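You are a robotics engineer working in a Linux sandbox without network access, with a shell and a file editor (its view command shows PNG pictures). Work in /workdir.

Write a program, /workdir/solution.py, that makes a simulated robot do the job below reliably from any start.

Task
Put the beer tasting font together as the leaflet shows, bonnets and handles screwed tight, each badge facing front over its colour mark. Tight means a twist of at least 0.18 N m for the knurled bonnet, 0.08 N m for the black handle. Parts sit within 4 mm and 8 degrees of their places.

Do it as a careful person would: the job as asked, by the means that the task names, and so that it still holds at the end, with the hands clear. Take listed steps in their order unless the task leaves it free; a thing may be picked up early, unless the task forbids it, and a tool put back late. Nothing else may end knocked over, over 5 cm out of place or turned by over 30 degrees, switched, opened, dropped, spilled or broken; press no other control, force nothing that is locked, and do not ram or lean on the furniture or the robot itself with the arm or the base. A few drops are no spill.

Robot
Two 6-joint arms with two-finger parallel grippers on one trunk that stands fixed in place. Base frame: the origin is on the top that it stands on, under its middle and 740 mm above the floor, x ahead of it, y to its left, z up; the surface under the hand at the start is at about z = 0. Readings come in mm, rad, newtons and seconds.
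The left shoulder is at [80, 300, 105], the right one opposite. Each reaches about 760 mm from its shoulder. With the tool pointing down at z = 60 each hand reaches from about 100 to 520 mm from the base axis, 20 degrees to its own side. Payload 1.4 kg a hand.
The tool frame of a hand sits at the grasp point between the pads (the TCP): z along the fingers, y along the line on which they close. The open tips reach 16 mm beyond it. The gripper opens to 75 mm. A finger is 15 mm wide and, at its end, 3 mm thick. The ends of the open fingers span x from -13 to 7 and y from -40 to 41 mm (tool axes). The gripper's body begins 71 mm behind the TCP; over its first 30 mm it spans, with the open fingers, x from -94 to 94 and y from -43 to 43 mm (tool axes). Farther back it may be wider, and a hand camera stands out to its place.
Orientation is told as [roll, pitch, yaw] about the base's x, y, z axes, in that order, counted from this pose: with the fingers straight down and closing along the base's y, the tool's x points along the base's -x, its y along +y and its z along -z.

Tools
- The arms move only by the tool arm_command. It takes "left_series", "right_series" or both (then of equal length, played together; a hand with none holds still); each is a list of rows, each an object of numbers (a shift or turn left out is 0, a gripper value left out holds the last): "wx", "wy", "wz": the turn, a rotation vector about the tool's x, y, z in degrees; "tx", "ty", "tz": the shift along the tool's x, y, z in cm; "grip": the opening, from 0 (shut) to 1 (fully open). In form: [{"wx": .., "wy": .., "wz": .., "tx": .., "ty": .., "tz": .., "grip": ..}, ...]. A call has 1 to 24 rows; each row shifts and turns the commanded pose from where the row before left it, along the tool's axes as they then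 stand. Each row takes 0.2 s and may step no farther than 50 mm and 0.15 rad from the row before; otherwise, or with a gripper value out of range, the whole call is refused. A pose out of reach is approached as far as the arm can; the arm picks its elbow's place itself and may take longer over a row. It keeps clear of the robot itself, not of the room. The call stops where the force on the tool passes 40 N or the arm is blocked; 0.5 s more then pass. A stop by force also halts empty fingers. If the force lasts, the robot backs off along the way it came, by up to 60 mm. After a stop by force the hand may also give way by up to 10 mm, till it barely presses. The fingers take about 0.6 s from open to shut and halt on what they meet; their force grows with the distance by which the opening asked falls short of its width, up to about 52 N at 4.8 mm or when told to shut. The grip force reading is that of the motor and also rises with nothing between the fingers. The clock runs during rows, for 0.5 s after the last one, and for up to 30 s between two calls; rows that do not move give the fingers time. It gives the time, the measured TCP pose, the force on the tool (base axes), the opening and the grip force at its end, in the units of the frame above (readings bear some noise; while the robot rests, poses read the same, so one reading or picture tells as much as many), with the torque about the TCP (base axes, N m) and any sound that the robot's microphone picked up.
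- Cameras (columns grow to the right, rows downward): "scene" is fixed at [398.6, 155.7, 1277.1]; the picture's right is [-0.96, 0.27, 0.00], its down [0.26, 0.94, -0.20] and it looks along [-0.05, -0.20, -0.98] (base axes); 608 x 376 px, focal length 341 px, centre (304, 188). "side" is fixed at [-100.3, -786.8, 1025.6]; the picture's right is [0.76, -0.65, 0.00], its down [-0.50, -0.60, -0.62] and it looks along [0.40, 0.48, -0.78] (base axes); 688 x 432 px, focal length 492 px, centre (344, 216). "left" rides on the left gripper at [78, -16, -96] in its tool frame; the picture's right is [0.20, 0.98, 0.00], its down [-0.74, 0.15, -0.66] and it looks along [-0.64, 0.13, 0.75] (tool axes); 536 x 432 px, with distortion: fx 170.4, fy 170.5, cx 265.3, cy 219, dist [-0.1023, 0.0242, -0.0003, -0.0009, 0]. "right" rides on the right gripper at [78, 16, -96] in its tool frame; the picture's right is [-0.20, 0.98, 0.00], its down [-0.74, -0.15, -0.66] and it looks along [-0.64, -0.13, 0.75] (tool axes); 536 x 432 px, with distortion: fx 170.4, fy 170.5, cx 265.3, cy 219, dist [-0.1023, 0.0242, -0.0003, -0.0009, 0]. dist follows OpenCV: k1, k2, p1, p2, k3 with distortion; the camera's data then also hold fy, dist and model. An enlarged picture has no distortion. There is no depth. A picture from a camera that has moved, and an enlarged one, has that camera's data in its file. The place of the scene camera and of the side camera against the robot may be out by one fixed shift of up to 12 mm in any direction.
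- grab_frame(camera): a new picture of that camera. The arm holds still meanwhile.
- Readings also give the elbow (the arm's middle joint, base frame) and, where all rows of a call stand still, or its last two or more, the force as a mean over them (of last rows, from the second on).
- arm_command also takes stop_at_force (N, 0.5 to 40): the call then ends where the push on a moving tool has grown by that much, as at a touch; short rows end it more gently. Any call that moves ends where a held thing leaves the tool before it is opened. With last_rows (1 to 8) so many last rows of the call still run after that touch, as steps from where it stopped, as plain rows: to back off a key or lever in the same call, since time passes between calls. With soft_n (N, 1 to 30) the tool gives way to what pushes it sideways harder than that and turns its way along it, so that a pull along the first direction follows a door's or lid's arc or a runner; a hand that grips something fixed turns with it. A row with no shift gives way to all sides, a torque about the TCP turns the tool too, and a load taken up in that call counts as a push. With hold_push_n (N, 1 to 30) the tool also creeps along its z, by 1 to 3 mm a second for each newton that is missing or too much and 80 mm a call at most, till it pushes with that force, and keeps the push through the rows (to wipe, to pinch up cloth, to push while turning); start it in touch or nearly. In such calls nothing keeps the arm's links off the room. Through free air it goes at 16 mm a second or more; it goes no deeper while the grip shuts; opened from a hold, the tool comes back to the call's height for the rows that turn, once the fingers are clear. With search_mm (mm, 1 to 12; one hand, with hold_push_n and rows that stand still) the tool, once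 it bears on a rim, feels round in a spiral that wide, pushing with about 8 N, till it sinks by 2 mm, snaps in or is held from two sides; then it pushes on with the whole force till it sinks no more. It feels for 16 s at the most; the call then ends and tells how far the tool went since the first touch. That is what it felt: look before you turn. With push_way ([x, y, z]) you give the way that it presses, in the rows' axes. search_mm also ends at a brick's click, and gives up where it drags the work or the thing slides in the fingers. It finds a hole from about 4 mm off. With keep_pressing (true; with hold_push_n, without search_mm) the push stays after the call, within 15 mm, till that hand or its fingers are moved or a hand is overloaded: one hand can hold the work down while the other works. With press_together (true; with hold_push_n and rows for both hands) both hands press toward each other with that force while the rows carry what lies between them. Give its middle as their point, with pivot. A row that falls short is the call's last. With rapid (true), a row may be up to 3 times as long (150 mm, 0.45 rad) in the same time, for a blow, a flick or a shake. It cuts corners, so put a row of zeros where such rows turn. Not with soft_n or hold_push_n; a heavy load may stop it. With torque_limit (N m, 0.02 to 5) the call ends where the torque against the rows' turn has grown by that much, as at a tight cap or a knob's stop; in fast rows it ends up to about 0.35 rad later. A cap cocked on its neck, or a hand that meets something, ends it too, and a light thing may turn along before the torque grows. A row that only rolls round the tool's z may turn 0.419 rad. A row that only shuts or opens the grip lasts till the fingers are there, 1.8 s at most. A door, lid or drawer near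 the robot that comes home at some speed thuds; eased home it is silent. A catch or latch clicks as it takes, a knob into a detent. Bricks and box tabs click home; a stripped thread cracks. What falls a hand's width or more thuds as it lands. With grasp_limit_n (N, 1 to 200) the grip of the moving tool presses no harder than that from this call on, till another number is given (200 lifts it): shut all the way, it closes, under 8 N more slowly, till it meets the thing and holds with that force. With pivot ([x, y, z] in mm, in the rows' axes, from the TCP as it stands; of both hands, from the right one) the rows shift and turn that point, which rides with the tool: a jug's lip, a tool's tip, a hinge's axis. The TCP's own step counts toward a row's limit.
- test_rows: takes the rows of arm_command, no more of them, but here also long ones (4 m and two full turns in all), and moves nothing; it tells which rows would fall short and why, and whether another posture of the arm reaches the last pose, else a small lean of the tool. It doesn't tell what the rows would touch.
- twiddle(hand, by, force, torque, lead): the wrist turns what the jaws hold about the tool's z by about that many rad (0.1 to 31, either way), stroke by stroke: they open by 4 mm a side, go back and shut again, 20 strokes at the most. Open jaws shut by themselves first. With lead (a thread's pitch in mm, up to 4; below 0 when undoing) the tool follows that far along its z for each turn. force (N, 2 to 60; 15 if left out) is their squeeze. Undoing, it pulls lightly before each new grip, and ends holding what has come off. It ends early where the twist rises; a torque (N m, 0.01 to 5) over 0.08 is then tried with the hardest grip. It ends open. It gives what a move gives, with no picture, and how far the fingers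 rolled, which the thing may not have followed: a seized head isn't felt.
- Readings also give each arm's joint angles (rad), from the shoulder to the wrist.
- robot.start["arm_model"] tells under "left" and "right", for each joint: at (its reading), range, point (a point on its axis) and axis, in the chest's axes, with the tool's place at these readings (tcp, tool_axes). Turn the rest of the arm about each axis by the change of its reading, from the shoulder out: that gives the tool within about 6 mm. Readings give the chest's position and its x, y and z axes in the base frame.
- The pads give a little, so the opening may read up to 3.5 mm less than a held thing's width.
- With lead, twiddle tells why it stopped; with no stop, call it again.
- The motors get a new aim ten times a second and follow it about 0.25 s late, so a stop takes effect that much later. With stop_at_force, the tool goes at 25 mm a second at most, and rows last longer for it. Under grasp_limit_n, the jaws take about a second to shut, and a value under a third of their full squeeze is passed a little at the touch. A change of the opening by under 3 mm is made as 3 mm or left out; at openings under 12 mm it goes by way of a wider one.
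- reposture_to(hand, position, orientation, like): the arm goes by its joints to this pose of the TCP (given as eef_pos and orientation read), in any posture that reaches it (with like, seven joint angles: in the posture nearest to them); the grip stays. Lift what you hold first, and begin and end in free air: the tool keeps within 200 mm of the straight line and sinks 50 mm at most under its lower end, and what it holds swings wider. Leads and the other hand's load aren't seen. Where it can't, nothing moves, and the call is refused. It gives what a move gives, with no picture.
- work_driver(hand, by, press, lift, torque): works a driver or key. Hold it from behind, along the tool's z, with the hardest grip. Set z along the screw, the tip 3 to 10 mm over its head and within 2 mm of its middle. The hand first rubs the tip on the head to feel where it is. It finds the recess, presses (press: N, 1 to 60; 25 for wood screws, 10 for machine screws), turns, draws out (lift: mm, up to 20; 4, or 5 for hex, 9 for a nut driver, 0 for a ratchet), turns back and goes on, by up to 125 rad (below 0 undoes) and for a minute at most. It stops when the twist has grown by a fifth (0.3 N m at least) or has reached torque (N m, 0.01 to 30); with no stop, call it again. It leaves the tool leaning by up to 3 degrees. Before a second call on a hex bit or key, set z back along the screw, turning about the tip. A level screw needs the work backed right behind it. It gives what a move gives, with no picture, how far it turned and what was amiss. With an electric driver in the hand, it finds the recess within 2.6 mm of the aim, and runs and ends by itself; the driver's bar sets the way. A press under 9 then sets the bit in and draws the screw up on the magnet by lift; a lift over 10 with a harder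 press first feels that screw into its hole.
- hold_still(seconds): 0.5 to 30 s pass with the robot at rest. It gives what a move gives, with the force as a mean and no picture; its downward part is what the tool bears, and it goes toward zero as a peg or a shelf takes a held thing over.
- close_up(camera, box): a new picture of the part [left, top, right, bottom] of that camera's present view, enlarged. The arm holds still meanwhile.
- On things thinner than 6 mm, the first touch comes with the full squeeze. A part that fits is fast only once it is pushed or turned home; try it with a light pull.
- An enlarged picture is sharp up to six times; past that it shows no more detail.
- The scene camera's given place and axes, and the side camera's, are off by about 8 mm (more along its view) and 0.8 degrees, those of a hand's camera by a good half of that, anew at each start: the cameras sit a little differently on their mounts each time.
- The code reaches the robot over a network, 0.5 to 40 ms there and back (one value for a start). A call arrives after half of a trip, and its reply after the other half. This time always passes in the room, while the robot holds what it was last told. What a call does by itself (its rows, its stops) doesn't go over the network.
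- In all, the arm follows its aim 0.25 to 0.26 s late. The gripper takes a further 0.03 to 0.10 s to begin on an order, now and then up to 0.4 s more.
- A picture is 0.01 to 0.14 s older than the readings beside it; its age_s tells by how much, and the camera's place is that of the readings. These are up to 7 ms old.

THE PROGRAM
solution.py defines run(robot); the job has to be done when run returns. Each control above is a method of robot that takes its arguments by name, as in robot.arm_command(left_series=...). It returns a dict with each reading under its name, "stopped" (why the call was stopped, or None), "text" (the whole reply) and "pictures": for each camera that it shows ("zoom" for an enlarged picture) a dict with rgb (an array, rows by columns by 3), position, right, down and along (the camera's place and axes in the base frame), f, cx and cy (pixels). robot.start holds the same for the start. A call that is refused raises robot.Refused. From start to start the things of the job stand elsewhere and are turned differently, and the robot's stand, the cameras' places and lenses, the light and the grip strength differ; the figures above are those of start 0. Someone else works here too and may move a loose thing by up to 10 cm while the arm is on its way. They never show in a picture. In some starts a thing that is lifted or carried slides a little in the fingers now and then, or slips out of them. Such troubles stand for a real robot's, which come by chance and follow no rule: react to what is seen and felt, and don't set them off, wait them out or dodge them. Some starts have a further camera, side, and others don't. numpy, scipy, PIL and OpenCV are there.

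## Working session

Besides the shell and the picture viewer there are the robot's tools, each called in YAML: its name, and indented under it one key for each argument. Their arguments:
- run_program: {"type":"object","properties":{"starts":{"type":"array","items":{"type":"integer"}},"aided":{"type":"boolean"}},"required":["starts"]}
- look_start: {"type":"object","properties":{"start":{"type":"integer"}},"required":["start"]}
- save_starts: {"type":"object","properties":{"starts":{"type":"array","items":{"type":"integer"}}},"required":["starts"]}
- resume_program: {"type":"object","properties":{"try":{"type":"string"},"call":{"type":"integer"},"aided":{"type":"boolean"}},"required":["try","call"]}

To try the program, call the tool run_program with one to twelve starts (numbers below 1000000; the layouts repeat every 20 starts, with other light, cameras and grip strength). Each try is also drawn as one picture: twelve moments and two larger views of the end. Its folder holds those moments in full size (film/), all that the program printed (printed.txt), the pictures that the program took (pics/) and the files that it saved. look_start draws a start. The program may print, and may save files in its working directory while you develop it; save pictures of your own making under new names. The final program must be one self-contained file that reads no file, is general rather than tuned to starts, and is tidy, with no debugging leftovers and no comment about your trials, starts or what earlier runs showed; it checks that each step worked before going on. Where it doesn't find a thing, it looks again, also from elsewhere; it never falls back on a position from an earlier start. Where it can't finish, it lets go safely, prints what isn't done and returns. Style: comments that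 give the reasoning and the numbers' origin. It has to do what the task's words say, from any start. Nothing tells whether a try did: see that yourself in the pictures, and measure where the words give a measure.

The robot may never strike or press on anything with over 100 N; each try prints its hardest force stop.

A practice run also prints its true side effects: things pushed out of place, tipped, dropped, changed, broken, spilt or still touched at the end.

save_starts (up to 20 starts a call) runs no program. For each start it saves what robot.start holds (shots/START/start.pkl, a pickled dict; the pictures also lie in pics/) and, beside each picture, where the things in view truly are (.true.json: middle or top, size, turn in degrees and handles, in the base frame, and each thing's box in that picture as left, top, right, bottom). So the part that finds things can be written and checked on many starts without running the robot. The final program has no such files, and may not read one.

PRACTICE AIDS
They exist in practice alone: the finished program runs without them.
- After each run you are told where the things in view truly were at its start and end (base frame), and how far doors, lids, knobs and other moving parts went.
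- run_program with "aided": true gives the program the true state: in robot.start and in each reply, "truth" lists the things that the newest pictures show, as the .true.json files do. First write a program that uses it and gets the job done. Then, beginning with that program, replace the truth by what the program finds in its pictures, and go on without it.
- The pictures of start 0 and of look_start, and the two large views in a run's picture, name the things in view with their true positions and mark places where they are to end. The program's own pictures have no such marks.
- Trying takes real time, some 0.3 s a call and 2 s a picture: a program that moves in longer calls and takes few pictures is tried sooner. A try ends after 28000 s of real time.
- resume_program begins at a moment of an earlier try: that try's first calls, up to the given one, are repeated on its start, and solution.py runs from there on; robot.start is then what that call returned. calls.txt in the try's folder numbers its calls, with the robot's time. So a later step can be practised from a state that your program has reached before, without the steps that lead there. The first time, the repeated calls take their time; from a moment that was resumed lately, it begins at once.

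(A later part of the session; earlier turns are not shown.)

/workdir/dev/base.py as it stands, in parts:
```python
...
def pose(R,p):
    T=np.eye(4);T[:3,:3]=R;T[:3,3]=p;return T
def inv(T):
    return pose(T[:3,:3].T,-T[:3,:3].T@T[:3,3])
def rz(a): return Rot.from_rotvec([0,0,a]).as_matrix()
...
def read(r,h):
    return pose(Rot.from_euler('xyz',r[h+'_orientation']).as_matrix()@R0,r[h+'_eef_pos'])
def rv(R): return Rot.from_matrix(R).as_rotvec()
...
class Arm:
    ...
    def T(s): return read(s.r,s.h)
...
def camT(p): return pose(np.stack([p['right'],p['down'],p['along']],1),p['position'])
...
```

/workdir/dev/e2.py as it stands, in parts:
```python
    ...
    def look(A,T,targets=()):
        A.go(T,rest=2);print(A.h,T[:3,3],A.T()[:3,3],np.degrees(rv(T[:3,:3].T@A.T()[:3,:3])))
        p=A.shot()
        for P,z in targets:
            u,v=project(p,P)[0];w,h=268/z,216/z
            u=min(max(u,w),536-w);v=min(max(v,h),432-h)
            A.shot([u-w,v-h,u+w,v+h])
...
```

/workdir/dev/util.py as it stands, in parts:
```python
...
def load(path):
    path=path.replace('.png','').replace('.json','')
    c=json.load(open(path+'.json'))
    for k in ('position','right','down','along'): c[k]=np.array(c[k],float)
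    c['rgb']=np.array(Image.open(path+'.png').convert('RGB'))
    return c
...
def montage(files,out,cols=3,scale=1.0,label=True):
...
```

View /workdir/pics/m1.png

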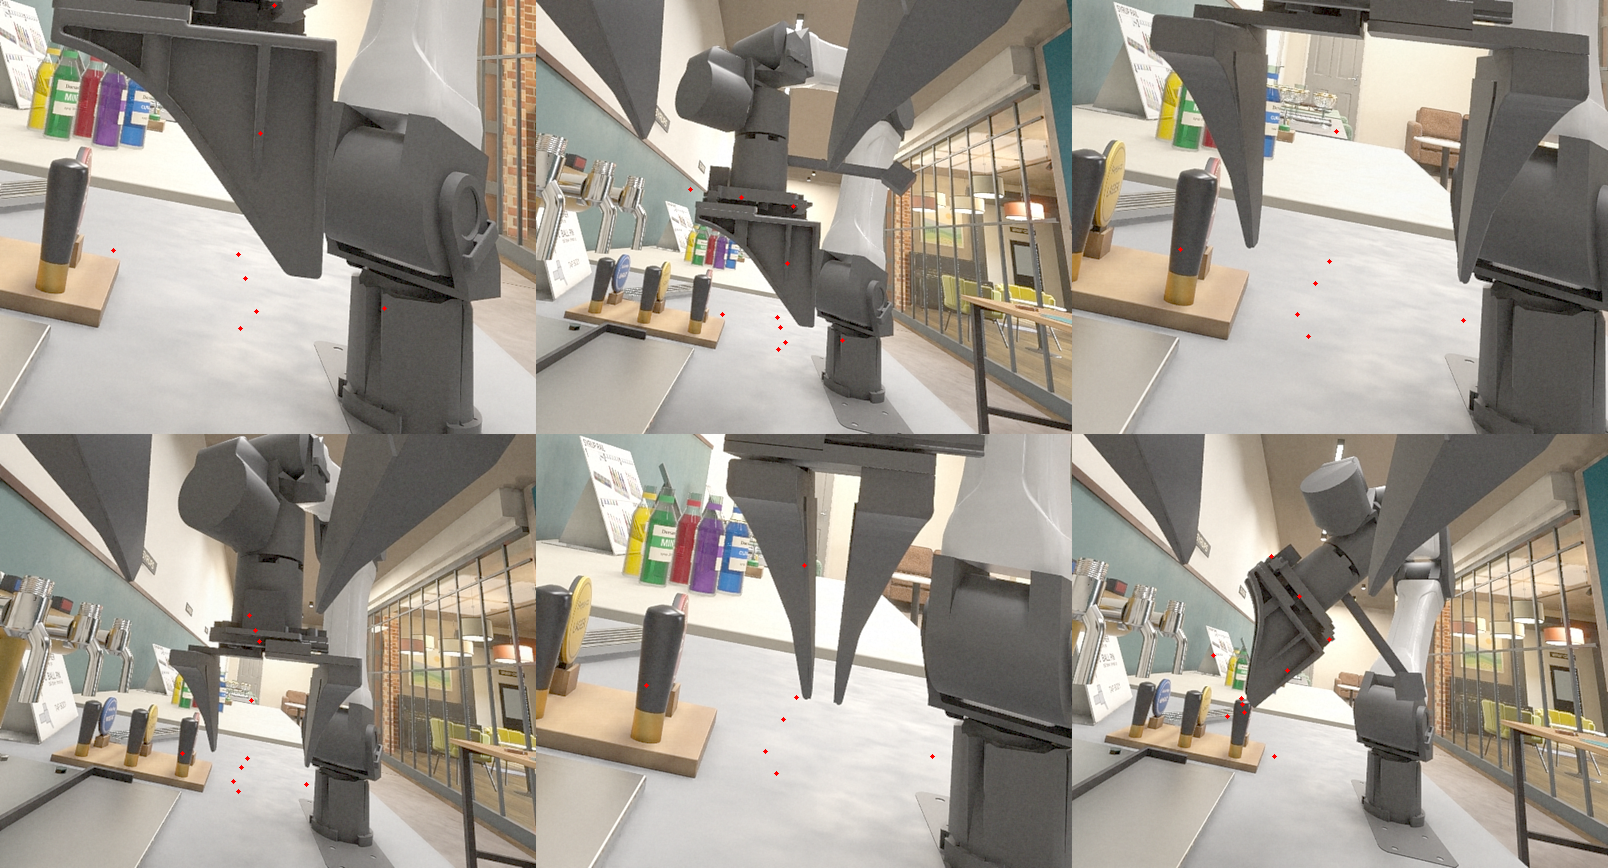

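```bash
cd /workdir; cat > dev/eng.py <<'E'
# ---------------------------------------------------------------- edge fitting
DARK=(-1/3,-1/3,-1/3); WARM=(1.,0.,-1.); WHITE=(0.,0.,1.); ANY=(0.,0.,0.)
RED=(1.,0.,0.); BLUE=(0.,0.,1.); YELLOW=(.6,.6,0.)
def unit(v):
    v=np.asarray(v,float); return v/np.linalg.norm(v,axis=-1,keepdims=True)
def apply(T,P): return np.asarray(P,float)@T[:3,:3].T+T[:3,3]
def across(u):
    a=unit(np.cross(u,[0,1,0] if abs(u[1])<.9 else [1,0,0])); return a,np.cross(u,a)
def stops(length,gap,n=None):
    n=n or int(np.clip(length/gap,1,120)); return (np.arange(n)+.5)/n
class Box:
    def __init__(s,lo,hi,look=ANY,weight=1.,only=None):
        s.lo,s.hi,s.look,s.weight,s.only=np.array(lo,float),np.array(hi,float),look,weight,only
    def edges(s,eye,gap):
        I=np.eye(3);k=0
        for a in range(3):
            b,c=(a+1)%3,(a+2)%3
            for sb in (-1,1):
                for sc in (-1,1):
                    k+=1
                    n1,n2=sb*I[b],sc*I[c]
                    if s.only is not None and not any(n@s.only>.5 for n in (n1,n2)): continue
                    p=s.lo.copy();p[b]=(s.hi if sb>0 else s.lo)[b];p[c]=(s.hi if sc>0 else s.lo)[c]
                    L=s.hi[a]-s.lo[a]
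                    P=p+np.outer(stops(L,gap(p+I[a]*L/2,k),gap.n(k))*L,I[a])
                    if s.only is not None: n1,n2=(n1,n2) if n1@s.only>.5 else (n2,n1); yield k,P,I[a],n2,np.where((eye-P)@n1>0,1,0)
                    else: yield k,P,I[a],n1+n2,((eye-P)@n1>0).astype(int)+((eye-P)@n2>0)
    def hides(s,eye,D):
        with np.errstate(divide='ignore',invalid='ignore'):
            a,b=(s.lo-eye)/D,(s.hi-eye)/D
        t0,t1=np.minimum(a,b).max(1),np.maximum(a,b).min(1)
        return (t0<t1)&(t0<1)&(t1>0)
class Rod:
    def __init__(s,a,b,r0,r1=None,look=ANY,weight=1.,rims=(1,1),sides=True,solid=True):
        s.a,s.b=np.array(a,float),np.array(b,float);s.L=np.linalg.norm(s.b-s.a);s.u=(s.b-s.a)/s.L
        s.r0,s.r1=r0,r0 if r1 is None else r1;s.look,s.weight,s.rims,s.sides,s.solid=look,weight,rims,sides,solid
    def edges(s,eye,gap):
        e1,e2=across(s.u);slope=(s.r1-s.r0)/s.L
        for k,(c,r,sg) in enumerate(((s.a,s.r0,-1),(s.b,s.r1,1))):
            if not s.rims[k]: continue
            t=stops(2*np.pi*r,gap(c,k),gap.n(k))*2*np.pi;rad=np.outer(np.cos(t),e1)+np.outer(np.sin(t),e2);P=c+r*rad
            cap=(eye-P)@s.u*sg>0;side=((eye-P)*(rad-slope*s.u)).sum(1)>0
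            if s.rims[k]==2: yield k,P,np.cross(s.u,rad),rad,cap.astype(int)
            else: yield k,P,np.cross(s.u,rad),rad+sg*s.u*(1+abs(slope)),cap.astype(int)+side
        d=eye-s.a;h=d@s.u;d=d-h*s.u;n=np.linalg.norm(d);c=(s.r0+slope*h)/max(n,1e-6)
        if s.sides and abs(c)<1:
            for k,sg in ((2,-1),(3,1)):
                rad=c*d/n+sg*math.sqrt(1-c*c)*np.cross(s.u,d/n);t=stops(s.L,gap((s.a+s.b)/2,k),gap.n(k))*s.L
                yield k,s.a+s.r0*rad+np.outer(t,s.u+slope*rad),unit(s.u+slope*rad),rad,np.ones(len(t),int)
    def hides(s,eye,D):
        if not s.solid: return np.zeros(len(D),bool)
        o=eye-s.a;oh,dh=o@s.u,D@s.u;op,dp=o-oh*s.u,D-np.outer(dh,s.u);slope=(s.r1-s.r0)/s.L
        dh=np.where(np.abs(dh)<1e-9,1e-9,dh);a,b=-oh/dh,(s.L-oh)/dh
        t0,t1=np.maximum(np.minimum(a,b),0),np.minimum(np.maximum(a,b),1)
        r=s.r0+slope*oh-.3;A=(dp*dp).sum(1)-(slope*dh)**2;B=dp@op-r*slope*dh;C=op@op-r*r
        t=np.clip(-B/np.where(np.abs(A)<1e-9,1e-9,A),t0,t1)
        return (t0<t1)&(np.min([(A*x+2*B)*x+C for x in (t0,t,t1)],0)<0)
class Ball:
    def __init__(s,c,r,look=ANY,weight=1.): s.c,s.r,s.look,s.weight=np.array(c,float),r,look,weight
    def edges(s,eye,gap):
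        d=eye-s.c;n=np.linalg.norm(d);u=d/n;e1,e2=across(u);k=min(s.r/n,.99)
        t=stops(2*np.pi*s.r,gap(s.c,0),gap.n(0))*2*np.pi;rad=np.outer(np.cos(t),e1)+np.outer(np.sin(t),e2)
        yield 0,s.c+s.r*(k*u+math.sqrt(1-k*k)*rad),np.cross(u,rad),rad,np.ones(len(t),int)
    def hides(s,eye,D):
        t=np.clip(D@(s.c-eye)/(D*D).sum(1),0,1);return np.linalg.norm(eye+t[:,None]*D-s.c,axis=1)<s.r-.3
class Gap:
    def __init__(s,eye,f,px,counts,i): s.eye,s.f,s.px,s.counts,s.i=eye,f,px,counts,i
    def __call__(s,p,k): return s.px*np.linalg.norm(p-s.eye)/s.f
    def n(s,k): return None if s.counts is None else s.counts.get((s.i,k))
def to_px(c,Q):
    z=np.maximum(Q[...,2],1e-3);x,y=Q[...,0]/z,Q[...,1]/z
    if c.get('dist') is not None:
        k1,k2,p1,p2,k3=c['dist'];r2=np.minimum(x*x+y*y,6.);g=1+r2*(k1+r2*(k2+r2*k3))
        x,y=x*g+2*p1*x*y+p2*(r2+2*x*x),y*g+p1*(r2+2*y*y)+2*p2*x*y
    return np.stack([c['cx']+c['f']*x+OFF,c['cy']+c.get('fy',c['f'])*y+OFF],-1)
OFF=-0.5
def raw_edges(solids,eye,f,px=5,counts=None):
    out=[];cnt={}
    for i,s in enumerate(solids):
        if not s.weight: continue
        for k,P,t,o,faces in s.edges(eye,Gap(eye,f,px,counts,i)):
            n=len(P);cnt[i,k]=n;look=np.where((faces==1)[:,None],s.look,0.)
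            out.append(np.column_stack([P,np.broadcast_to(t,(n,3)),np.broadcast_to(o,(n,3)),look,np.where(faces==1,s.weight,np.where(faces==2,.5*s.weight,0)),np.full(n,i)]))
    return np.concatenate(out),cnt
def visible(E,solids,c,T,mask=None,pad=3):
    eye=inv(T)[:3,3];Q=apply(T,E[:,:3]);uv=to_px(c,Q);h,w=c['rgb'].shape[:2]
    ok=(E[:,12]>0)&(Q[:,2]>15)&(uv[:,0]>pad)&(uv[:,0]<w-1-pad)&(uv[:,1]>pad)&(uv[:,1]<h-1-pad)&(np.hypot(Q[:,0],Q[:,1])<2.4*Q[:,2])
    if mask is not None:
        i=np.flatnonzero(ok);ok[i]=mask[uv[i,1].astype(int),uv[i,0].astype(int)]==0
    i=np.flatnonzero(ok);D=E[i,:3]-eye;D*=1-.6/np.linalg.norm(D,axis=1,keepdims=True)
    for k,s in enumerate(solids):
        ok[i[s.hides(eye,D)&(E[i,13]!=k)]]=False
    return ok
def normals(E,c,T):
    uv=to_px(c,apply(T,E[:,:3]));t=to_px(c,apply(T,E[:,:3]+.2*E[:,3:6]))-uv;t=unit(t+1e-9)
    n=np.stack([-t[:,1],t[:,0]],1);o=to_px(c,apply(T,E[:,:3]+.2*E[:,6:9]))-uv
    return uv,n*np.where((n*o).sum(1)>0,-1,1)[:,None],t
def profiles(img,uv,n,t,look,reach,step):
    d=np.arange(-reach-2*step,reach+2.5*step,step)
    prof=0
    for a in (-1.3,0,1.3):
        X=(uv[:,None]+d[None,:,None]*n[:,None]+a*max(step,1)*t[:,None]).astype(np.float32)
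        prof=prof+cv2.remap(img,X[...,0],X[...,1],cv2.INTER_LINEAR,borderMode=cv2.BORDER_REPLICATE)/3
    g=(prof[:,2:]-prof[:,:-2])/(2*step)
    s=np.where(np.any(look!=0,1)[:,None],(g*look[:,None]).sum(2),np.linalg.norm(g,axis=2)/1.7)
    return d[1:-1],s,prof[:,1:-1].mean(2)
def candidates(img,uv,n,t,look,reach,step=.5,keep=3):
    d,s,level=profiles(img,uv,n,t,look,reach,step)
    a,b,c=s[:,:-2],s[:,1:-1],s[:,2:]
    power=np.where((b>=a)&(b>c),b/(level[:,1:-1]+30),0)
    off=d[1:-1]+step*.5*(a-c)/np.minimum(a-2*b+c,-1e-6)
    best=np.argsort(-power,1)[:,:keep]
    return np.take_along_axis(off,best,1),np.take_along_axis(power,best,1)
def smooth(c,sig):
    key=('blur',sig)
    if key not in c: c[key]=cv2.GaussianBlur(c['rgb'].astype(np.float32),(0,0),sig)
    return c[key]
def twist(x): return pose(Rot.from_rotvec(x[3:]).as_matrix(),x[:3])
def overlay(c,solids,T,mask=None,scale=2,px=4):
    E,_=raw_edges(solids,inv(T)[:3,3],c['f'],px);E=E[visible(E,solids,c,T,mask)]
    im=cv2.resize(c['rgb'],None,fx=scale,fy=scale,interpolation=cv2.INTER_CUBIC)
    for (u,v),e in zip(to_px(c,apply(T,E[:,:3])),E):
        cv2.circle(im,(int(((u+.5)*scale-.5)*16),int(((v+.5)*scale-.5)*16)),12,(0,255,0) if np.any(e[9:12]) else (255,0,255),-1,cv2.LINE_AA,4)
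    return im
E
cat > dev/fontm.py <<'E'
FP=dict(px0=-198,px1=52,py=149,pz=4, fx0=-89,fx1=-84,fz=12,fy0=138,fy1=143,fxe=-138, colr=20,flr=30,flz=7,barz=166,barr=20,bary=125,
        sx=8,sy=15,sz0=184,sz1=204,my=11,mz0=189,mz1=202,pitch=95,tx=-93,tz=190,tr=11.5,tbz=177,tbr=14,tb0=150,bore=7.5,shr=10,shz=166,nutr=15,nutx=-28)
def font_model(p):
    g=type('o',(),p)
    S=[Box((g.px0,-g.py,0),(g.px1,g.py,g.pz),ANY,.5,only=np.array([0,0,1.])),
       Box((g.fx0,-g.fy1,g.pz),(g.fx1,g.fy1,g.fz),DARK)]
    for s in (-1,1): S.append(Box((g.fxe,min(s*g.fy0,s*g.fy1),g.pz),(g.fx0,max(s*g.fy0,s*g.fy1),g.fz),DARK))
    S+=[Rod((0,0,g.flz),(0,0,g.barz),g.colr,look=WARM,rims=(0,0)),Rod((0,0,g.pz),(0,0,g.flz),g.flr,look=WARM,rims=(0,2),sides=False,weight=.5),
        Rod((0,-g.bary,g.barz),(0,g.bary,g.barz),g.barr,look=WARM)]
    for k,col in ((1,YELLOW),(0,BLUE),(-1,RED)):
        y=k*g.pitch
        S+=[Box((-g.sx,y-g.sy,g.sz0),(g.sx,y+g.sy,g.sz1),DARK),Box((-g.sx-.3,y-g.my,g.mz0),(-g.sx,y+g.my,g.mz1),col,only=np.array([-1.,0,0])),
            Rod((g.tx,y,g.tbz),(g.tx,y,g.tz),g.tr,rims=(0,1)),Rod((g.tx,y,g.tb0),(g.tx,y,g.tbz),g.tbr,rims=(0,0)),
            Rod((g.tx,y,g.shz),(g.nutx,y,g.shz),g.shr,rims=(0,0),weight=.5),Rod((g.nutx,y,g.shz),(-15,y,g.shz),g.nutr,weight=0),
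            Rod((g.tx-20,y,100),(g.tx-15,y,160),9,weight=0)]
    return S
E
python3 - <<'E'
import sys; sys.path.insert(0,'dev')
for f in ('base','eng','fontm'): exec(open(f'dev/{f}.py').read())
from util import *
L=pickle.load(open('runs/004_start0/log.pkl','rb'))
print([(i,p['hand'],round(p['f'])) for i,p in enumerate(L)])
F=pose(rz(math.radians(0.3)),[445,-145,0]);S=font_model(FP)
ims=[overlay(L[i],S,inv(camT(L[i]))@F,scale=1.5) for i in (13,14,16,20)]
montage(ims,'pics/m1.png',2)
E
```

```text
[(0, 'left', 170), (1, 'left', 387), (2, 'left', 879), (3, 'left', 915), (4, 'left', 918), (5, 'left', 170), (6, 'left', 625), (7, 'left', 630), (8, 'left', 170), (9, 'left', 228), (10, 'right', 170), (11, 'right', 386), (12, 'right', 170), (13, 'right', 308), (14, 'right', 822), (15, 'right', 829), (16, 'right', 305), (17, 'right', 170), (18, 'right', 472), (19, 'right', 170), (20, 'right', 305), (21, 'right', 170), (22, 'right', 228)]
```

View /workdir/pics/m1.png

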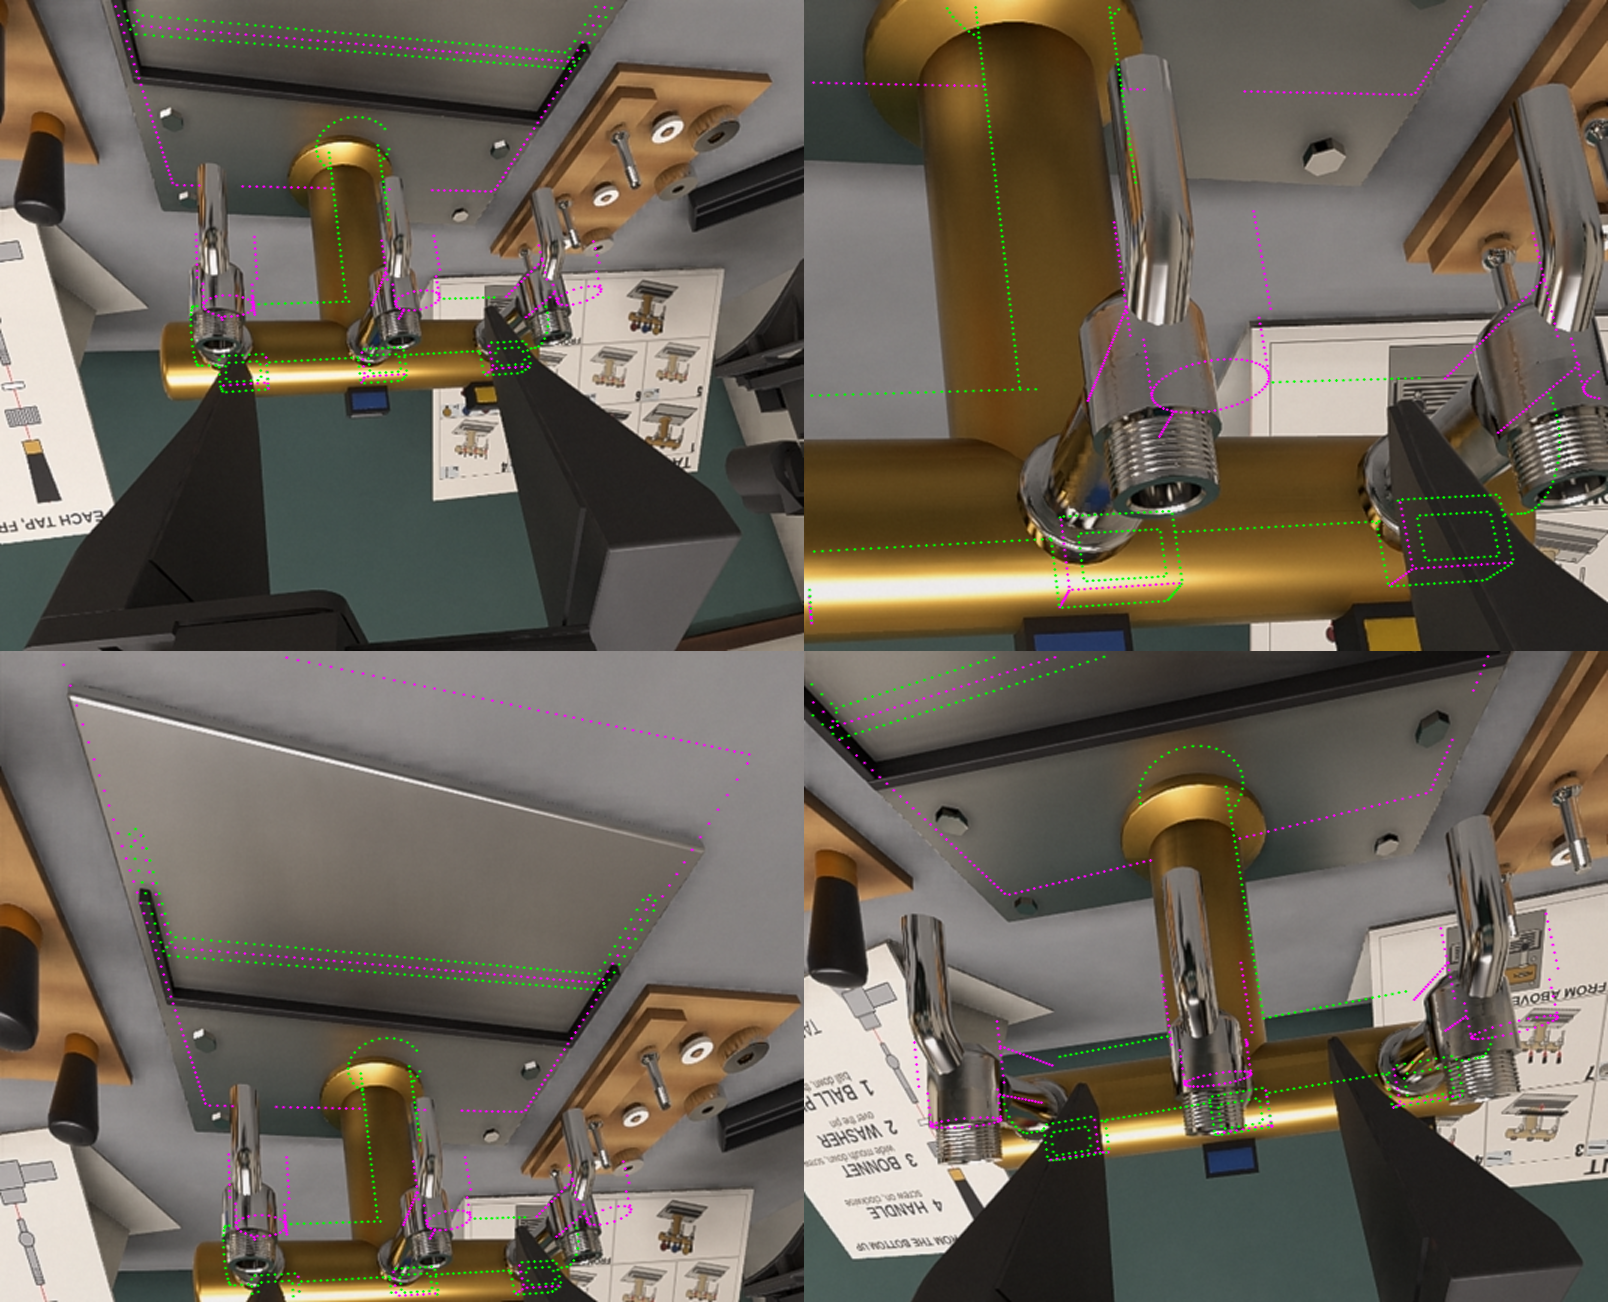

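```bash
cd /workdir; cat >> dev/eng.py <<'E'
FINGER=np.array([[7,0,16.5],[-6,0,16.5],[7,3.5,16.5],[-6,3.5,16.5],[9,0,-66],[11,27,-48],[11,27,-70],[-48,0,-45],[-48,25,-48],[-85,0,-64],[-85,27,-70]],float)
BODY=np.array([[x,y,z] for x in (-90,14) for y in (-50,50) for z in (-66,-105)],float)
def hand_mask(c,M,width,grow=2.5):
    """M: camera in the tool frame"""
    m=np.zeros(c['rgb'].shape[:2],np.uint8);Ti=inv(M)
    for P in (FINGER+[0,width/2,0],FINGER*[1,-1,1]-[0,width/2,0],BODY):
        cv2.fillConvexPoly(m,cv2.convexHull(to_px(c,apply(Ti,P)).astype(np.int32)),1)
    k=int(grow*c['f']/125)*2+1
    m=cv2.dilate(m,cv2.getStructuringElement(cv2.MORPH_ELLIPSE,(k,k)))
    low=to_px(c,apply(Ti,np.array([[14,-70,-66],[14,70,-66.]])))
    cv2.fillConvexPoly(m,np.array([low[0],low[1],low[1]+[0,2000],low[0]+[0,2000]],np.int32),1)
    return m
E
cat > dev/ba.py <<'E'
from scipy.optimize import least_squares
def ba(views,model,P,free,sched=(12,8,5,3,2,2,1.5),psig=3.,fixed_poses=(),verbose=True,px=5):
    """views: list of dict(pics=[...],T=cam<-thing, masks=[...])"""
    P=dict(P);P0=dict(P)
    for reach in sched:
        S=model(P);data=[]
        for vi,v in enumerate(views):
            for c,m in zip(v['pics'],v['masks']):
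                T=v['T'];E,cnt=raw_edges(S,inv(T)[:3,3],c['f'],px);ok=visible(E,S,c,T,m)
                if ok.sum()<3: continue
                e=E[ok];uv,n,t=normals(e,c,T);rc=reach*max(1,c['f']/400)
                off,pw=candidates(smooth(c,max(.7,rc/8)),uv,n,t,e[:,9:12],rc)
                sc=np.minimum(pw,.12)*np.exp(-.5*(off/rc*1.5)**2);b=sc.argmax(1);i=np.arange(len(b));off=off[i,b];pw=pw[i,b]
                w=np.clip((pw-.01)/.05,0,1)*e[:,12]
                data.append((vi,c,cnt,ok,uv+n*off[:,None],n,np.sqrt(w),rc,e[:,13]))
        def res_view(d,S,T):
            vi,c,cnt,ok,q,n,w,rc,_=d
            E,_=raw_edges(S,inv(T)[:3,3],c['f'],px,cnt)
            if len(E)!=len(ok): return np.zeros(len(q))
            return ((to_px(c,apply(T,E[ok,:3]))-q)*n).sum(1)
        for it in range(2):
            S=model(P);nv=len(views);N=6*nv+len(free);H=np.zeros((N,N));g=np.zeros(N);allr=[]
            Sp=[model({**P,k:P[k]+.05}) for k in free]
            for d in data:
                vi=d[0];T=views[vi]['T'];r=res_view(d,S,T);J=np.zeros((len(r),N))
                for a in range(6):
                    x=np.zeros(6);x[a]=.05 if a<3 else 2e-4;J[:,6*vi+a]=(res_view(d,S,twist(x)@T)-r)/x[a]
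                for a,s in enumerate(Sp): J[:,6*nv+a]=(res_view(d,s,T)-r)/.05
                w=d[6]**2/(1+(r/(d[7]/4))**2)**2;H+=J.T@(J*w[:,None]);g+=J.T@(r*w);allr.append((r,d[6]))
            for a,k in enumerate(free):
                H[6*nv+a,6*nv+a]+=1/psig**2*4;g[6*nv+a]+=(P[k]-P0[k])/psig**2*4
            H[np.arange(N),np.arange(N)]+=np.r_[np.tile([.01]*3+[100]*3,nv),np.zeros(len(free))]
            for vi in fixed_poses: H[6*vi:6*vi+6,6*vi:6*vi+6]+=np.eye(6)*1e12
            x=-np.linalg.solve(H,g)
            for vi,v in enumerate(views): v['T']=twist(x[6*vi:6*vi+6])@v['T']
            for a,k in enumerate(free): P[k]+=x[6*nv+a]
        if verbose: print(reach,' '.join(f"{np.median(np.abs(r[w>.5])):.2f}" if (w>.5).any() else '-' for r,w in allr))
    sd=np.sqrt(np.diag(np.linalg.inv(H)))[6*nv:]*2
    if verbose: print(' '.join(f"{k}={P[k]:.2f}({s:.2f})" for k,s in zip(free,sd)))
    return P
def pnp(T,obs):
    def f(x): return np.concatenate([to_px(c,apply(twist(x*[1,1,1,.005,.005,.005])@T,np.array(P,float)))-uv for c,P,uv in obs]+[x*.05])
    r=least_squares(f,np.zeros(6));print('pnp',np.abs(r.fun).max());return twist(r.x*[1,1,1,.005,.005,.005])@T
def mount0(c): return inv(c['T'])@camT(c)
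E
cat > dev/pre.py <<'E'
import sys; sys.path.insert(0,'/workdir/dev')
for f in ('base','eng','fontm','ba'): exec(open(f'/workdir/dev/{f}.py').read())
from util import *
E
python3 - <<'E'
exec(open('dev/pre.py').read())
L=pickle.load(open('runs/004_start0/log.pkl','rb'))
F=pose(rz(math.radians(0.3)),[445,-145,0]);S=font_model(FP)
def o(i,P,u,v,tx=0,ty=0): return (L[i],P,np.array([(u-804*tx)/1.5,(v-651*ty)/1.5]))
A=pnp(inv(camT(L[13]))@F,[o(13,(52,-149,4),177,212),o(13,(52,149,4),477,227),o(13,(-84,-143,12),137,80),o(13,(-84,143,12),540,122),o(13,(-93,-95,190),221,345),o(13,(-93,0,190),402,341),o(13,(-93,95,190),556,338),o(13,(-8,0,195),368,401),o(16,(-198,-149,4),68,694,0,1),o(16,(-198,149,4),703,852,0,1)])
C=pnp(inv(camT(L[20]))@F,[o(20,(52,-149,4),1010,922,1,1),o(20,(52,149,4),1420,852,1,1),o(20,(-84,-143,12),872,785,1,1),o(20,(-93,-95,190),968,1160,1,1),o(20,(-93,0,190),1215,1131,1,1),o(20,(-93,95,190),1492,1097,1,1),o(20,(-8,0,195),1231,1159,1,1)])
def err(i,T):
    D=inv(camT(L[i]))@F@inv(T);print(D[:3,3],np.degrees(rv(D[:3,:3])));return D
DA=err(13,A);DC=err(20,C)
def view(ids,D):
    return dict(pics=[L[i] for i in ids],T=inv(camT(L[ids[0]])@D)@F,masks=[hand_mask(L[i],mount0(L[i]),75,5) for i in ids])
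sc=load('runs/002_start0/pics/008_zoom');sd=load('runs/002_start0/pics/007_zoom')
V=[view([12,13,14,15,16],DA),view([19,20],DC),view([17,18],DC),view([10,11],DA),view([21,22],DA),dict(pics=[sc],T=inv(camT(sc))@F,masks=[None])]
ba(V,font_model,FP,[],sched=(16,12,8,6))
P=ba(V,font_model,FP,[k for k in FP if k not in('pz','pitch','tb0','nutr','nutx','bore','tbz','sz0')],sched=(8,6,4,3,2,2))
pickle.dump((P,[v['T'] for v in V]),open('dev/font1.pkl','wb'))
S=font_model(P)
ims=[overlay(c,S,V[k]['T'],scale=1.5) for c,k in ((L[13],0),(L[14],0),(sc,5),(L[18],2))]
montage(ims,'pics/m1.png',2)
E
```

```text
pnp 8.536952130330548
pnp 4.122992276333605
[-2.69 -8.16 -8.2 ] [ 2.52  2.24 -0.77]
[ -3.42 -11.37  -7.83] [ 2.3   1.44 -2.57]
16 1.76 2.83 7.20 5.31 2.76 2.37 3.67 3.17 4.44 4.37 6.72 1.80 2.30 6.25
12 1.22 2.62 6.48 4.57 2.47 2.12 2.56 2.63 3.36 2.06 2.03 0.85 0.94 3.34
8 1.13 1.58 4.39 3.04 1.56 1.39 1.82 2.10 2.32 1.57 1.20 0.78 0.84 2.62
6 0.99 1.09 2.91 2.80 1.18 1.15 1.58 1.74 2.04 1.44 0.88 0.47 0.55 1.76

8 1.12 0.55 2.99 1.50 0.61 1.20 1.49 2.13 1.72 1.60 1.12 0.54 0.31 1.51
6 0.57 0.54 1.45 1.19 0.58 1.14 1.25 1.62 1.22 1.26 1.03 0.27 0.20 0.97
4 0.52 0.44 0.80 0.79 0.45 0.95 0.97 0.81 0.75 1.10 0.77 0.23 0.15 0.63
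3 0.38 0.37 0.58 0.60 0.32 0.85 0.83 0.37 0.62 0.79 0.58 0.20 0.14 0.49
2 0.31 0.31 0.28 0.39 0.27 0.76 0.67 0.23 0.58 0.61 0.42 0.17 0.12 0.34
2 0.31 0.30 0.26 0.32 0.24 0.74 0.67 0.25 0.59 0.54 0.41 0.16 0.12 0.32
px0=-201.76(0.58) px1=48.17(0.88) py=146.26(0.37) fx0=-91.28(0.54) fx1=-85.94(0.56) fz=12.19(0.28) fy0=134.79(0.37) fy1=140.07(0.38) fxe=-140.81(0.79) colr=20.15(0.41) flr=29.89(0.69) flz=8.92(1.08) barz=165.96(0.27) barr=18.00(0.21) bary=127.56(0.56) sx=11.05(0.35) sy=14.26(0.15) sz1=203.06(0.23) my=12.21(0.19) mz0=189.01(0.18) mz1=200.46(0.22) tx=-93.89(0.42) tz=187.08(0.42) tr=10.86(0.09) tbr=13.15(0.07) shr=9.31(0.15) shz=166.63(0.33)
```

View /workdir/pics/m1.png

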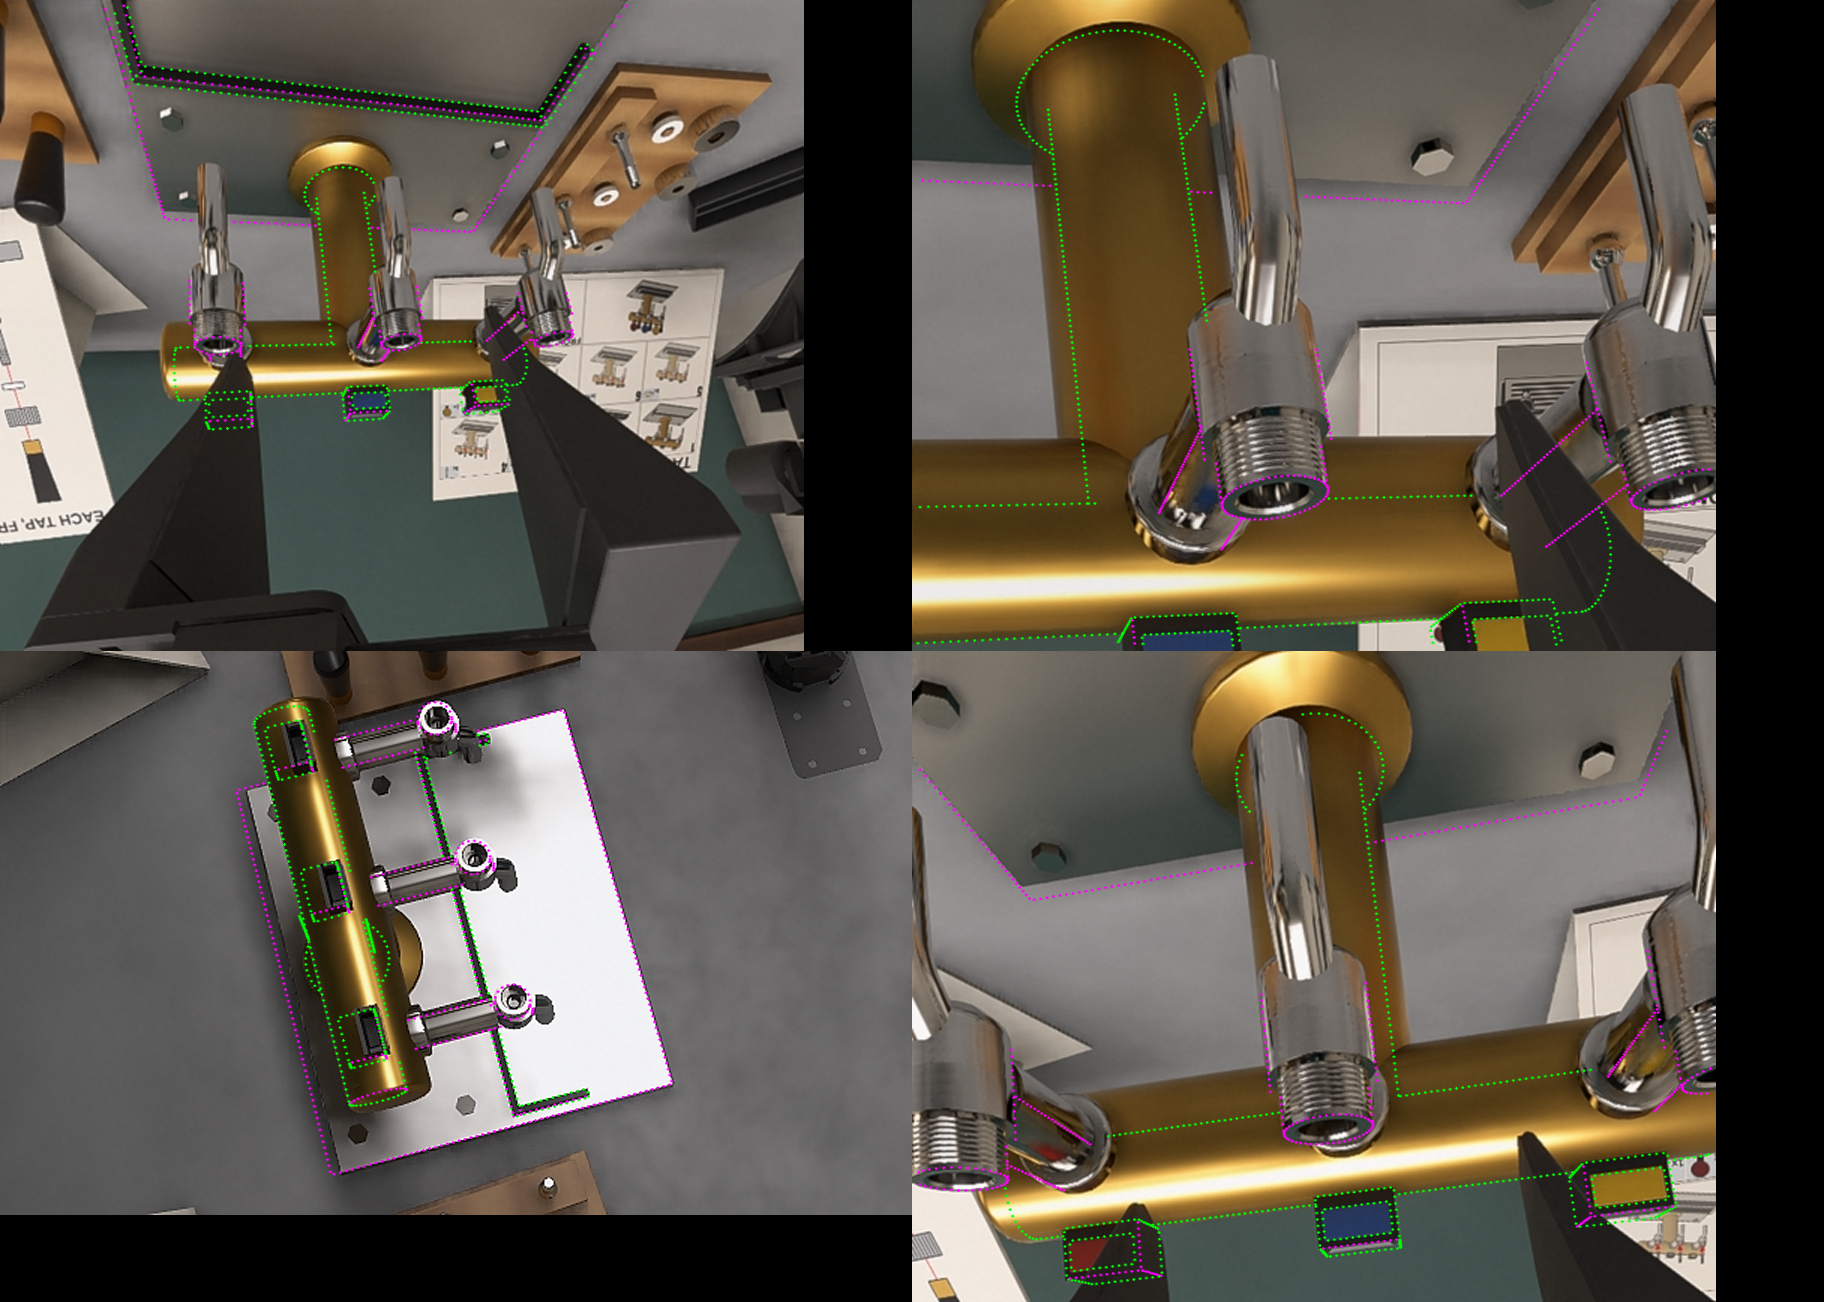

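```bash
cd /workdir; cat > dev/fontm.py <<'E'
FP=dict(px0=-199,px1=45,py=147,pz=4, fx0=-88.5,fx1=-83,fz=12,fy0=135.5,fy1=141,fxe=-138, colr=25,flr=38,flz=8,barz=160,barr=25,bary=128,
        sx=7.5,sy=14.3,sz0=184,sz1=203,my=12,mz0=189,mz1=200.5,pitch=95,tx=-91,tz=187,tr=10.9,tbz=175,tbr=13.2,tb0=150,bore=7.5,shr=10,shz=160,nutr=15,nutx=-33,
        FX=443,FY=-145,FA=.3, ax=105,ay0=-62,ay1=62,az=10,bx=98,by0=-57,by1=-32,bz=22,AX=432,AY=100,AA=4,
        hx=105,hy0=-62,hy1=62,HX=338,HY=-400,HA=1,kx=8,ky=14,kz=24,ky0=-28,hy=45,
        wr=10.5,wz0=18,wz1=23,wi=4.7,pinr=4,ballr=7,ballz=33,pinz=75,piny=-45,bor=15.5,boz=26,boi=5,boy=44.3,
        her=8.5,hez=22,hr0=8.5,hr1=13,hz1=80,bdr=29,bdz=57,bdt=3.5)
def font_model(p):
    g=type('o',(),p)
    S=[Box((g.px0,-g.py,0),(g.px1,g.py,g.pz),ANY,.5,only=np.array([0,0,1.])),
       Box((g.fx0,-g.fy1,g.pz),(g.fx1,g.fy1,g.fz),DARK)]
    for s in (-1,1): S.append(Box((g.fxe,min(s*g.fy0,s*g.fy1),g.pz),(g.fx0,max(s*g.fy0,s*g.fy1),g.fz),DARK))
    S+=[Rod((0,0,g.flz+8),(0,0,g.barz),g.colr,look=WARM,rims=(0,0)),Rod((0,0,g.pz),(0,0,g.flz),g.flr,look=WARM,rims=(1,1),sides=False,weight=.5),
        Rod((0,-g.bary,g.barz),(0,g.bary,g.barz),g.barr,look=WARM,rims=(0,0))]
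    for k,col in ((1,YELLOW),(0,BLUE),(-1,RED)):
        y=k*g.pitch
        S+=[Box((-g.sx,y-g.sy,g.sz0),(g.sx,y+g.sy,g.sz1),DARK),Box((-g.sx-.3,y-g.my,g.mz0),(-g.sx,y+g.my,g.mz1),col,only=np.array([-1.,0,0])),
            Rod((g.tx,y,g.tbz),(g.tx,y,g.tz),g.tr,rims=(0,1)),Rod((g.tx,y,g.tb0),(g.tx,y,g.tbz),g.tbr,rims=(0,0)),
            Rod((g.tx,y,g.shz),(g.nutx,y,g.shz),g.shr,rims=(0,0),weight=.5),Rod((g.nutx,y,g.shz),(-15,y,g.shz),g.nutr,weight=0),
            Rod((g.tx-22,y,100),(g.tx-17,y,160),9,weight=0)]
    return S
def parts_model(p,skip=()):
    g=type('o',(),p)
    S=[Box((-g.ax,g.ay0,0),(g.ax,g.ay1,g.az),WARM),Box((-g.bx,g.by0,g.az),(g.bx,g.by1,g.bz),ANY)]
    for k in (-1,0,1):
        x=75*k
        S+=[Rod((x,0,g.wz0),(x,0,g.wz1),g.wr,look=WHITE),Rod((x,0,g.wz1-.1),(x,0,g.wz1),g.wi,look=ANY,rims=(0,2),sides=False,solid=False,weight=.5),
            Ball((x,g.piny,g.ballz),g.ballr),Rod((x,g.piny,g.ballz),(x,g.piny,g.pinz),g.pinr,rims=(0,0))]
        if k not in skip: S+=[Rod((x,g.boy,g.az),(x,g.boy,g.boz),g.bor,rims=(0,1),sides=False),Rod((x,g.boy,g.boz-.1),(x,g.boy,g.boz),g.boi,look=DARK,rims=(0,2),sides=False,solid=False)]
    return S
def hb_model(p):
    g=type('o',(),p)
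    S=[Box((-g.hx,g.hy0,0),(g.hx,g.hy1,g.az),WARM)]
    for k,col in ((-1,(1,-.5,-.5)),(0,(.5,.5,-1)),(1,(-1,0,1))):
        x=75*k
        S+=[Box((x-g.kx,g.ky0-g.ky,g.az),(x+g.kx,g.ky0+g.ky,g.kz),ANY),Rod((x,g.hy,g.hez),(x,g.hy,g.hz1),g.hr0,g.hr1,look=DARK,rims=(1,0)),Rod((x,g.hy,g.az),(x,g.hy,g.hez),g.her,rims=(1,0),weight=.5),
            Rod((x-g.bdt,g.ky0,g.bdz),(x+g.bdt,g.ky0,g.bdz),g.bdr,look=ANY)]
    return S
class Placed:
    def __init__(s,solid,T): s.s,s.T,s.Ti,s.look,s.weight=solid,T,inv(T),solid.look,solid.weight
    def edges(s,eye,gap):
        e=apply(s.Ti,eye);g=Gap(e,gap.f,gap.px,gap.counts,gap.i);R=s.T[:3,:3].T
        for k,P,t,o,f in s.s.edges(e,g): yield k,apply(s.T,P),t@R,o@R,f
    def hides(s,eye,D): return s.s.hides(apply(s.Ti,eye),D@s.T[:3,:3])
def flat(x,y,a): return pose(rz(math.radians(a)),[x,y,0])
def world0(p):
    return ([Placed(s,flat(p['FX'],p['FY'],p['FA'])) for s in font_model(p)]+[Placed(s,flat(p['AX'],p['AY'],p['AA'])) for s in parts_model(p,(0,))]
            +[Placed(s,flat(p['HX'],p['HY'],p['HA'])) for s in hb_model(p)])
E
cat > dev/t1.py <<'E'
exec(open('dev/pre.py').read())
L=pickle.load(open('runs/004_start0/log.pkl','rb'))
_,Ts=pickle.load(open('dev/font1.pkl','rb'))
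F=flat(446,-145,.3)
def view(ids,T): return dict(pics=[L[i] for i in ids],T=T,masks=[hand_mask(L[i],mount0(L[i]),75,5) for i in ids])
sc=[load(f'runs/002_start0/pics/{k}_zoom') for k in ('008','009')]
V=[view(ids,T@inv(F)) for ids,T in zip(([12,13,14,15,16],[19,20],[17,18],[10,11],[21,22]),Ts)]+[dict(pics=sc,T=Ts[5]@inv(F),masks=[None]*2)]
def o(i,P,u,v): return (L[i],P,np.array([u,v]))
A=pnp(inv(camT(L[1])),[o(1,(357,95,23),1264-1072,156),o(1,(354,139,26),1326-1072,128),o(1,(506,105,23),1408-1072,306),o(1,(504,149,26),1456-1072,296),o(1,(359,50,76),1158-1072,244),o(1,(509,60,76),1350-1072,376)])
B=pnp(inv(camT(L[7])),[o(7,(357,95,23),1275-1072,1144-868),o(7,(354,139,26),1451-1072,1171-868),o(7,(432,100,23),1285-1072,1238-868),o(7,(506,105,23),1291-1072,1288-868),o(7,(411,161,26),1465-1072,1245-868),o(6,(359,50,76),749-536,1295-868)])
V+=[view([0,1,2,3,4],A),view([5,6,7],B)]
P=dict(FP)
P=ba(V,world0,P,['FX','FY','FA'],sched=(8,6),verbose=False)
fixed=('pz','tb0','nutr','nutx','bore','tbz','sz0','AX','AY','HX','HY','az','hy','ky0','wz0','pinz','hz1')
P=ba(V,world0,P,[k for k in FP if k not in fixed],sched=(8,6,4,3,2,2))
pickle.dump((P,[v['T'] for v in V]),open('dev/font2.pkl','wb'))
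S=world0(P)
ims=[overlay(c,S,V[k]['T'],scale=1.25) for c,k in ((L[13],0),(L[11],3),(L[1],6),(L[6],7))]
montage(ims,'pics/m1.png',2)
E
time python3 dev/t1.py
```

```text
pnp 1.0872734988903403
pnp 1.3877303601717585
8 1.18 0.95 1.61 1.30 0.98 1.65 1.81 0.99 1.52 1.90 1.89 1.17 0.88 2.05 2.34 2.60 1.25 1.15 0.70 0.59 2.12 1.35 1.18
6 0.86 0.90 1.09 0.67 0.98 1.06 1.12 0.73 0.84 1.27 1.28 0.74 0.69 1.29 1.48 1.41 1.55 1.50 0.87 0.67 0.85 0.70 0.67
4 0.63 0.68 0.72 0.43 0.73 0.63 0.79 0.55 0.51 1.04 0.92 0.54 0.54 0.89 1.13 1.11 0.52 1.17 0.65 0.46 0.49 0.55 0.62
3 0.61 0.62 0.42 0.31 0.66 0.55 0.65 0.48 0.36 0.88 0.70 0.52 0.49 0.70 0.89 0.93 0.40 0.45 0.47 0.42 0.48 0.43 0.54
2 0.51 0.55 0.29 0.22 0.59 0.48 0.49 0.42 0.26 0.77 0.52 0.48 0.43 0.57 0.68 0.57 0.37 0.40 0.35 0.31 0.40 0.42 0.47
2 0.53 0.52 0.27 0.20 0.59 0.48 0.50 0.42 0.25 0.76 0.54 0.49 0.42 0.54 0.62 0.56 0.39 0.39 0.33 0.28 0.45 0.43 0.48
px0=-197.58(0.42) px1=46.45(0.57) py=148.25(0.19) fx0=-85.01(0.36) fx1=-79.12(0.36) fz=11.69(0.18) fy0=136.08(0.28) fy1=141.63(0.21) fxe=-135.80(0.42) colr=27.51(0.09) flr=43.36(0.24) flz=4.54(0.57) barz=161.08(0.24) barr=26.58(0.07) bary=128.00(3.00) sx=7.34(0.23) sy=14.54(0.12) sz1=205.93(0.28) my=12.20(0.18) mz0=191.79(0.28) mz1=203.27(0.29) pitch=95.30(0.19) tx=-89.89(0.30) tz=189.11(0.35) tr=10.97(0.08) tbr=13.22(0.08) shr=10.23(0.20) shz=160.51(0.48) FX=447.30(0.36) FY=-151.08(0.20) FA=0.03(0.06) ax=110.63(0.09) ay0=-65.82(0.17) ay1=64.11(0.15) bx=99.82(0.14) by0=-60.70(0.21) by1=-31.70(0.09) bz=21.77(0.10) AA=3.62(0.06) hx=106.12(0.47) hy0=-61.66(2.03) hy1=59.21(0.50) HA=0.82(0.15) kx=7.06(0.58) ky=14.35(0.72) kz=24.87(0.93) wr=10.93(0.04) wz1=23.46(0.10) wi=5.34(0.09) pinr=3.61(0.06) ballr=6.78(0.09) ballz=31.41(0.16) piny=-46.64(0.13) bor=16.20(0.06) boz=25.69(0.15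) boi=5.15(0.07) boy=46.02(0.12) her=8.19(0.63) hez=21.09(0.94) hr0=9.05(0.35) hr1=12.97(0.43) bdr=28.25(0.33) bdz=56.12(0.61) bdt=2.96(0.40)
real	6m22.219s
user	6m57.444s
sys	0m0.396s
```

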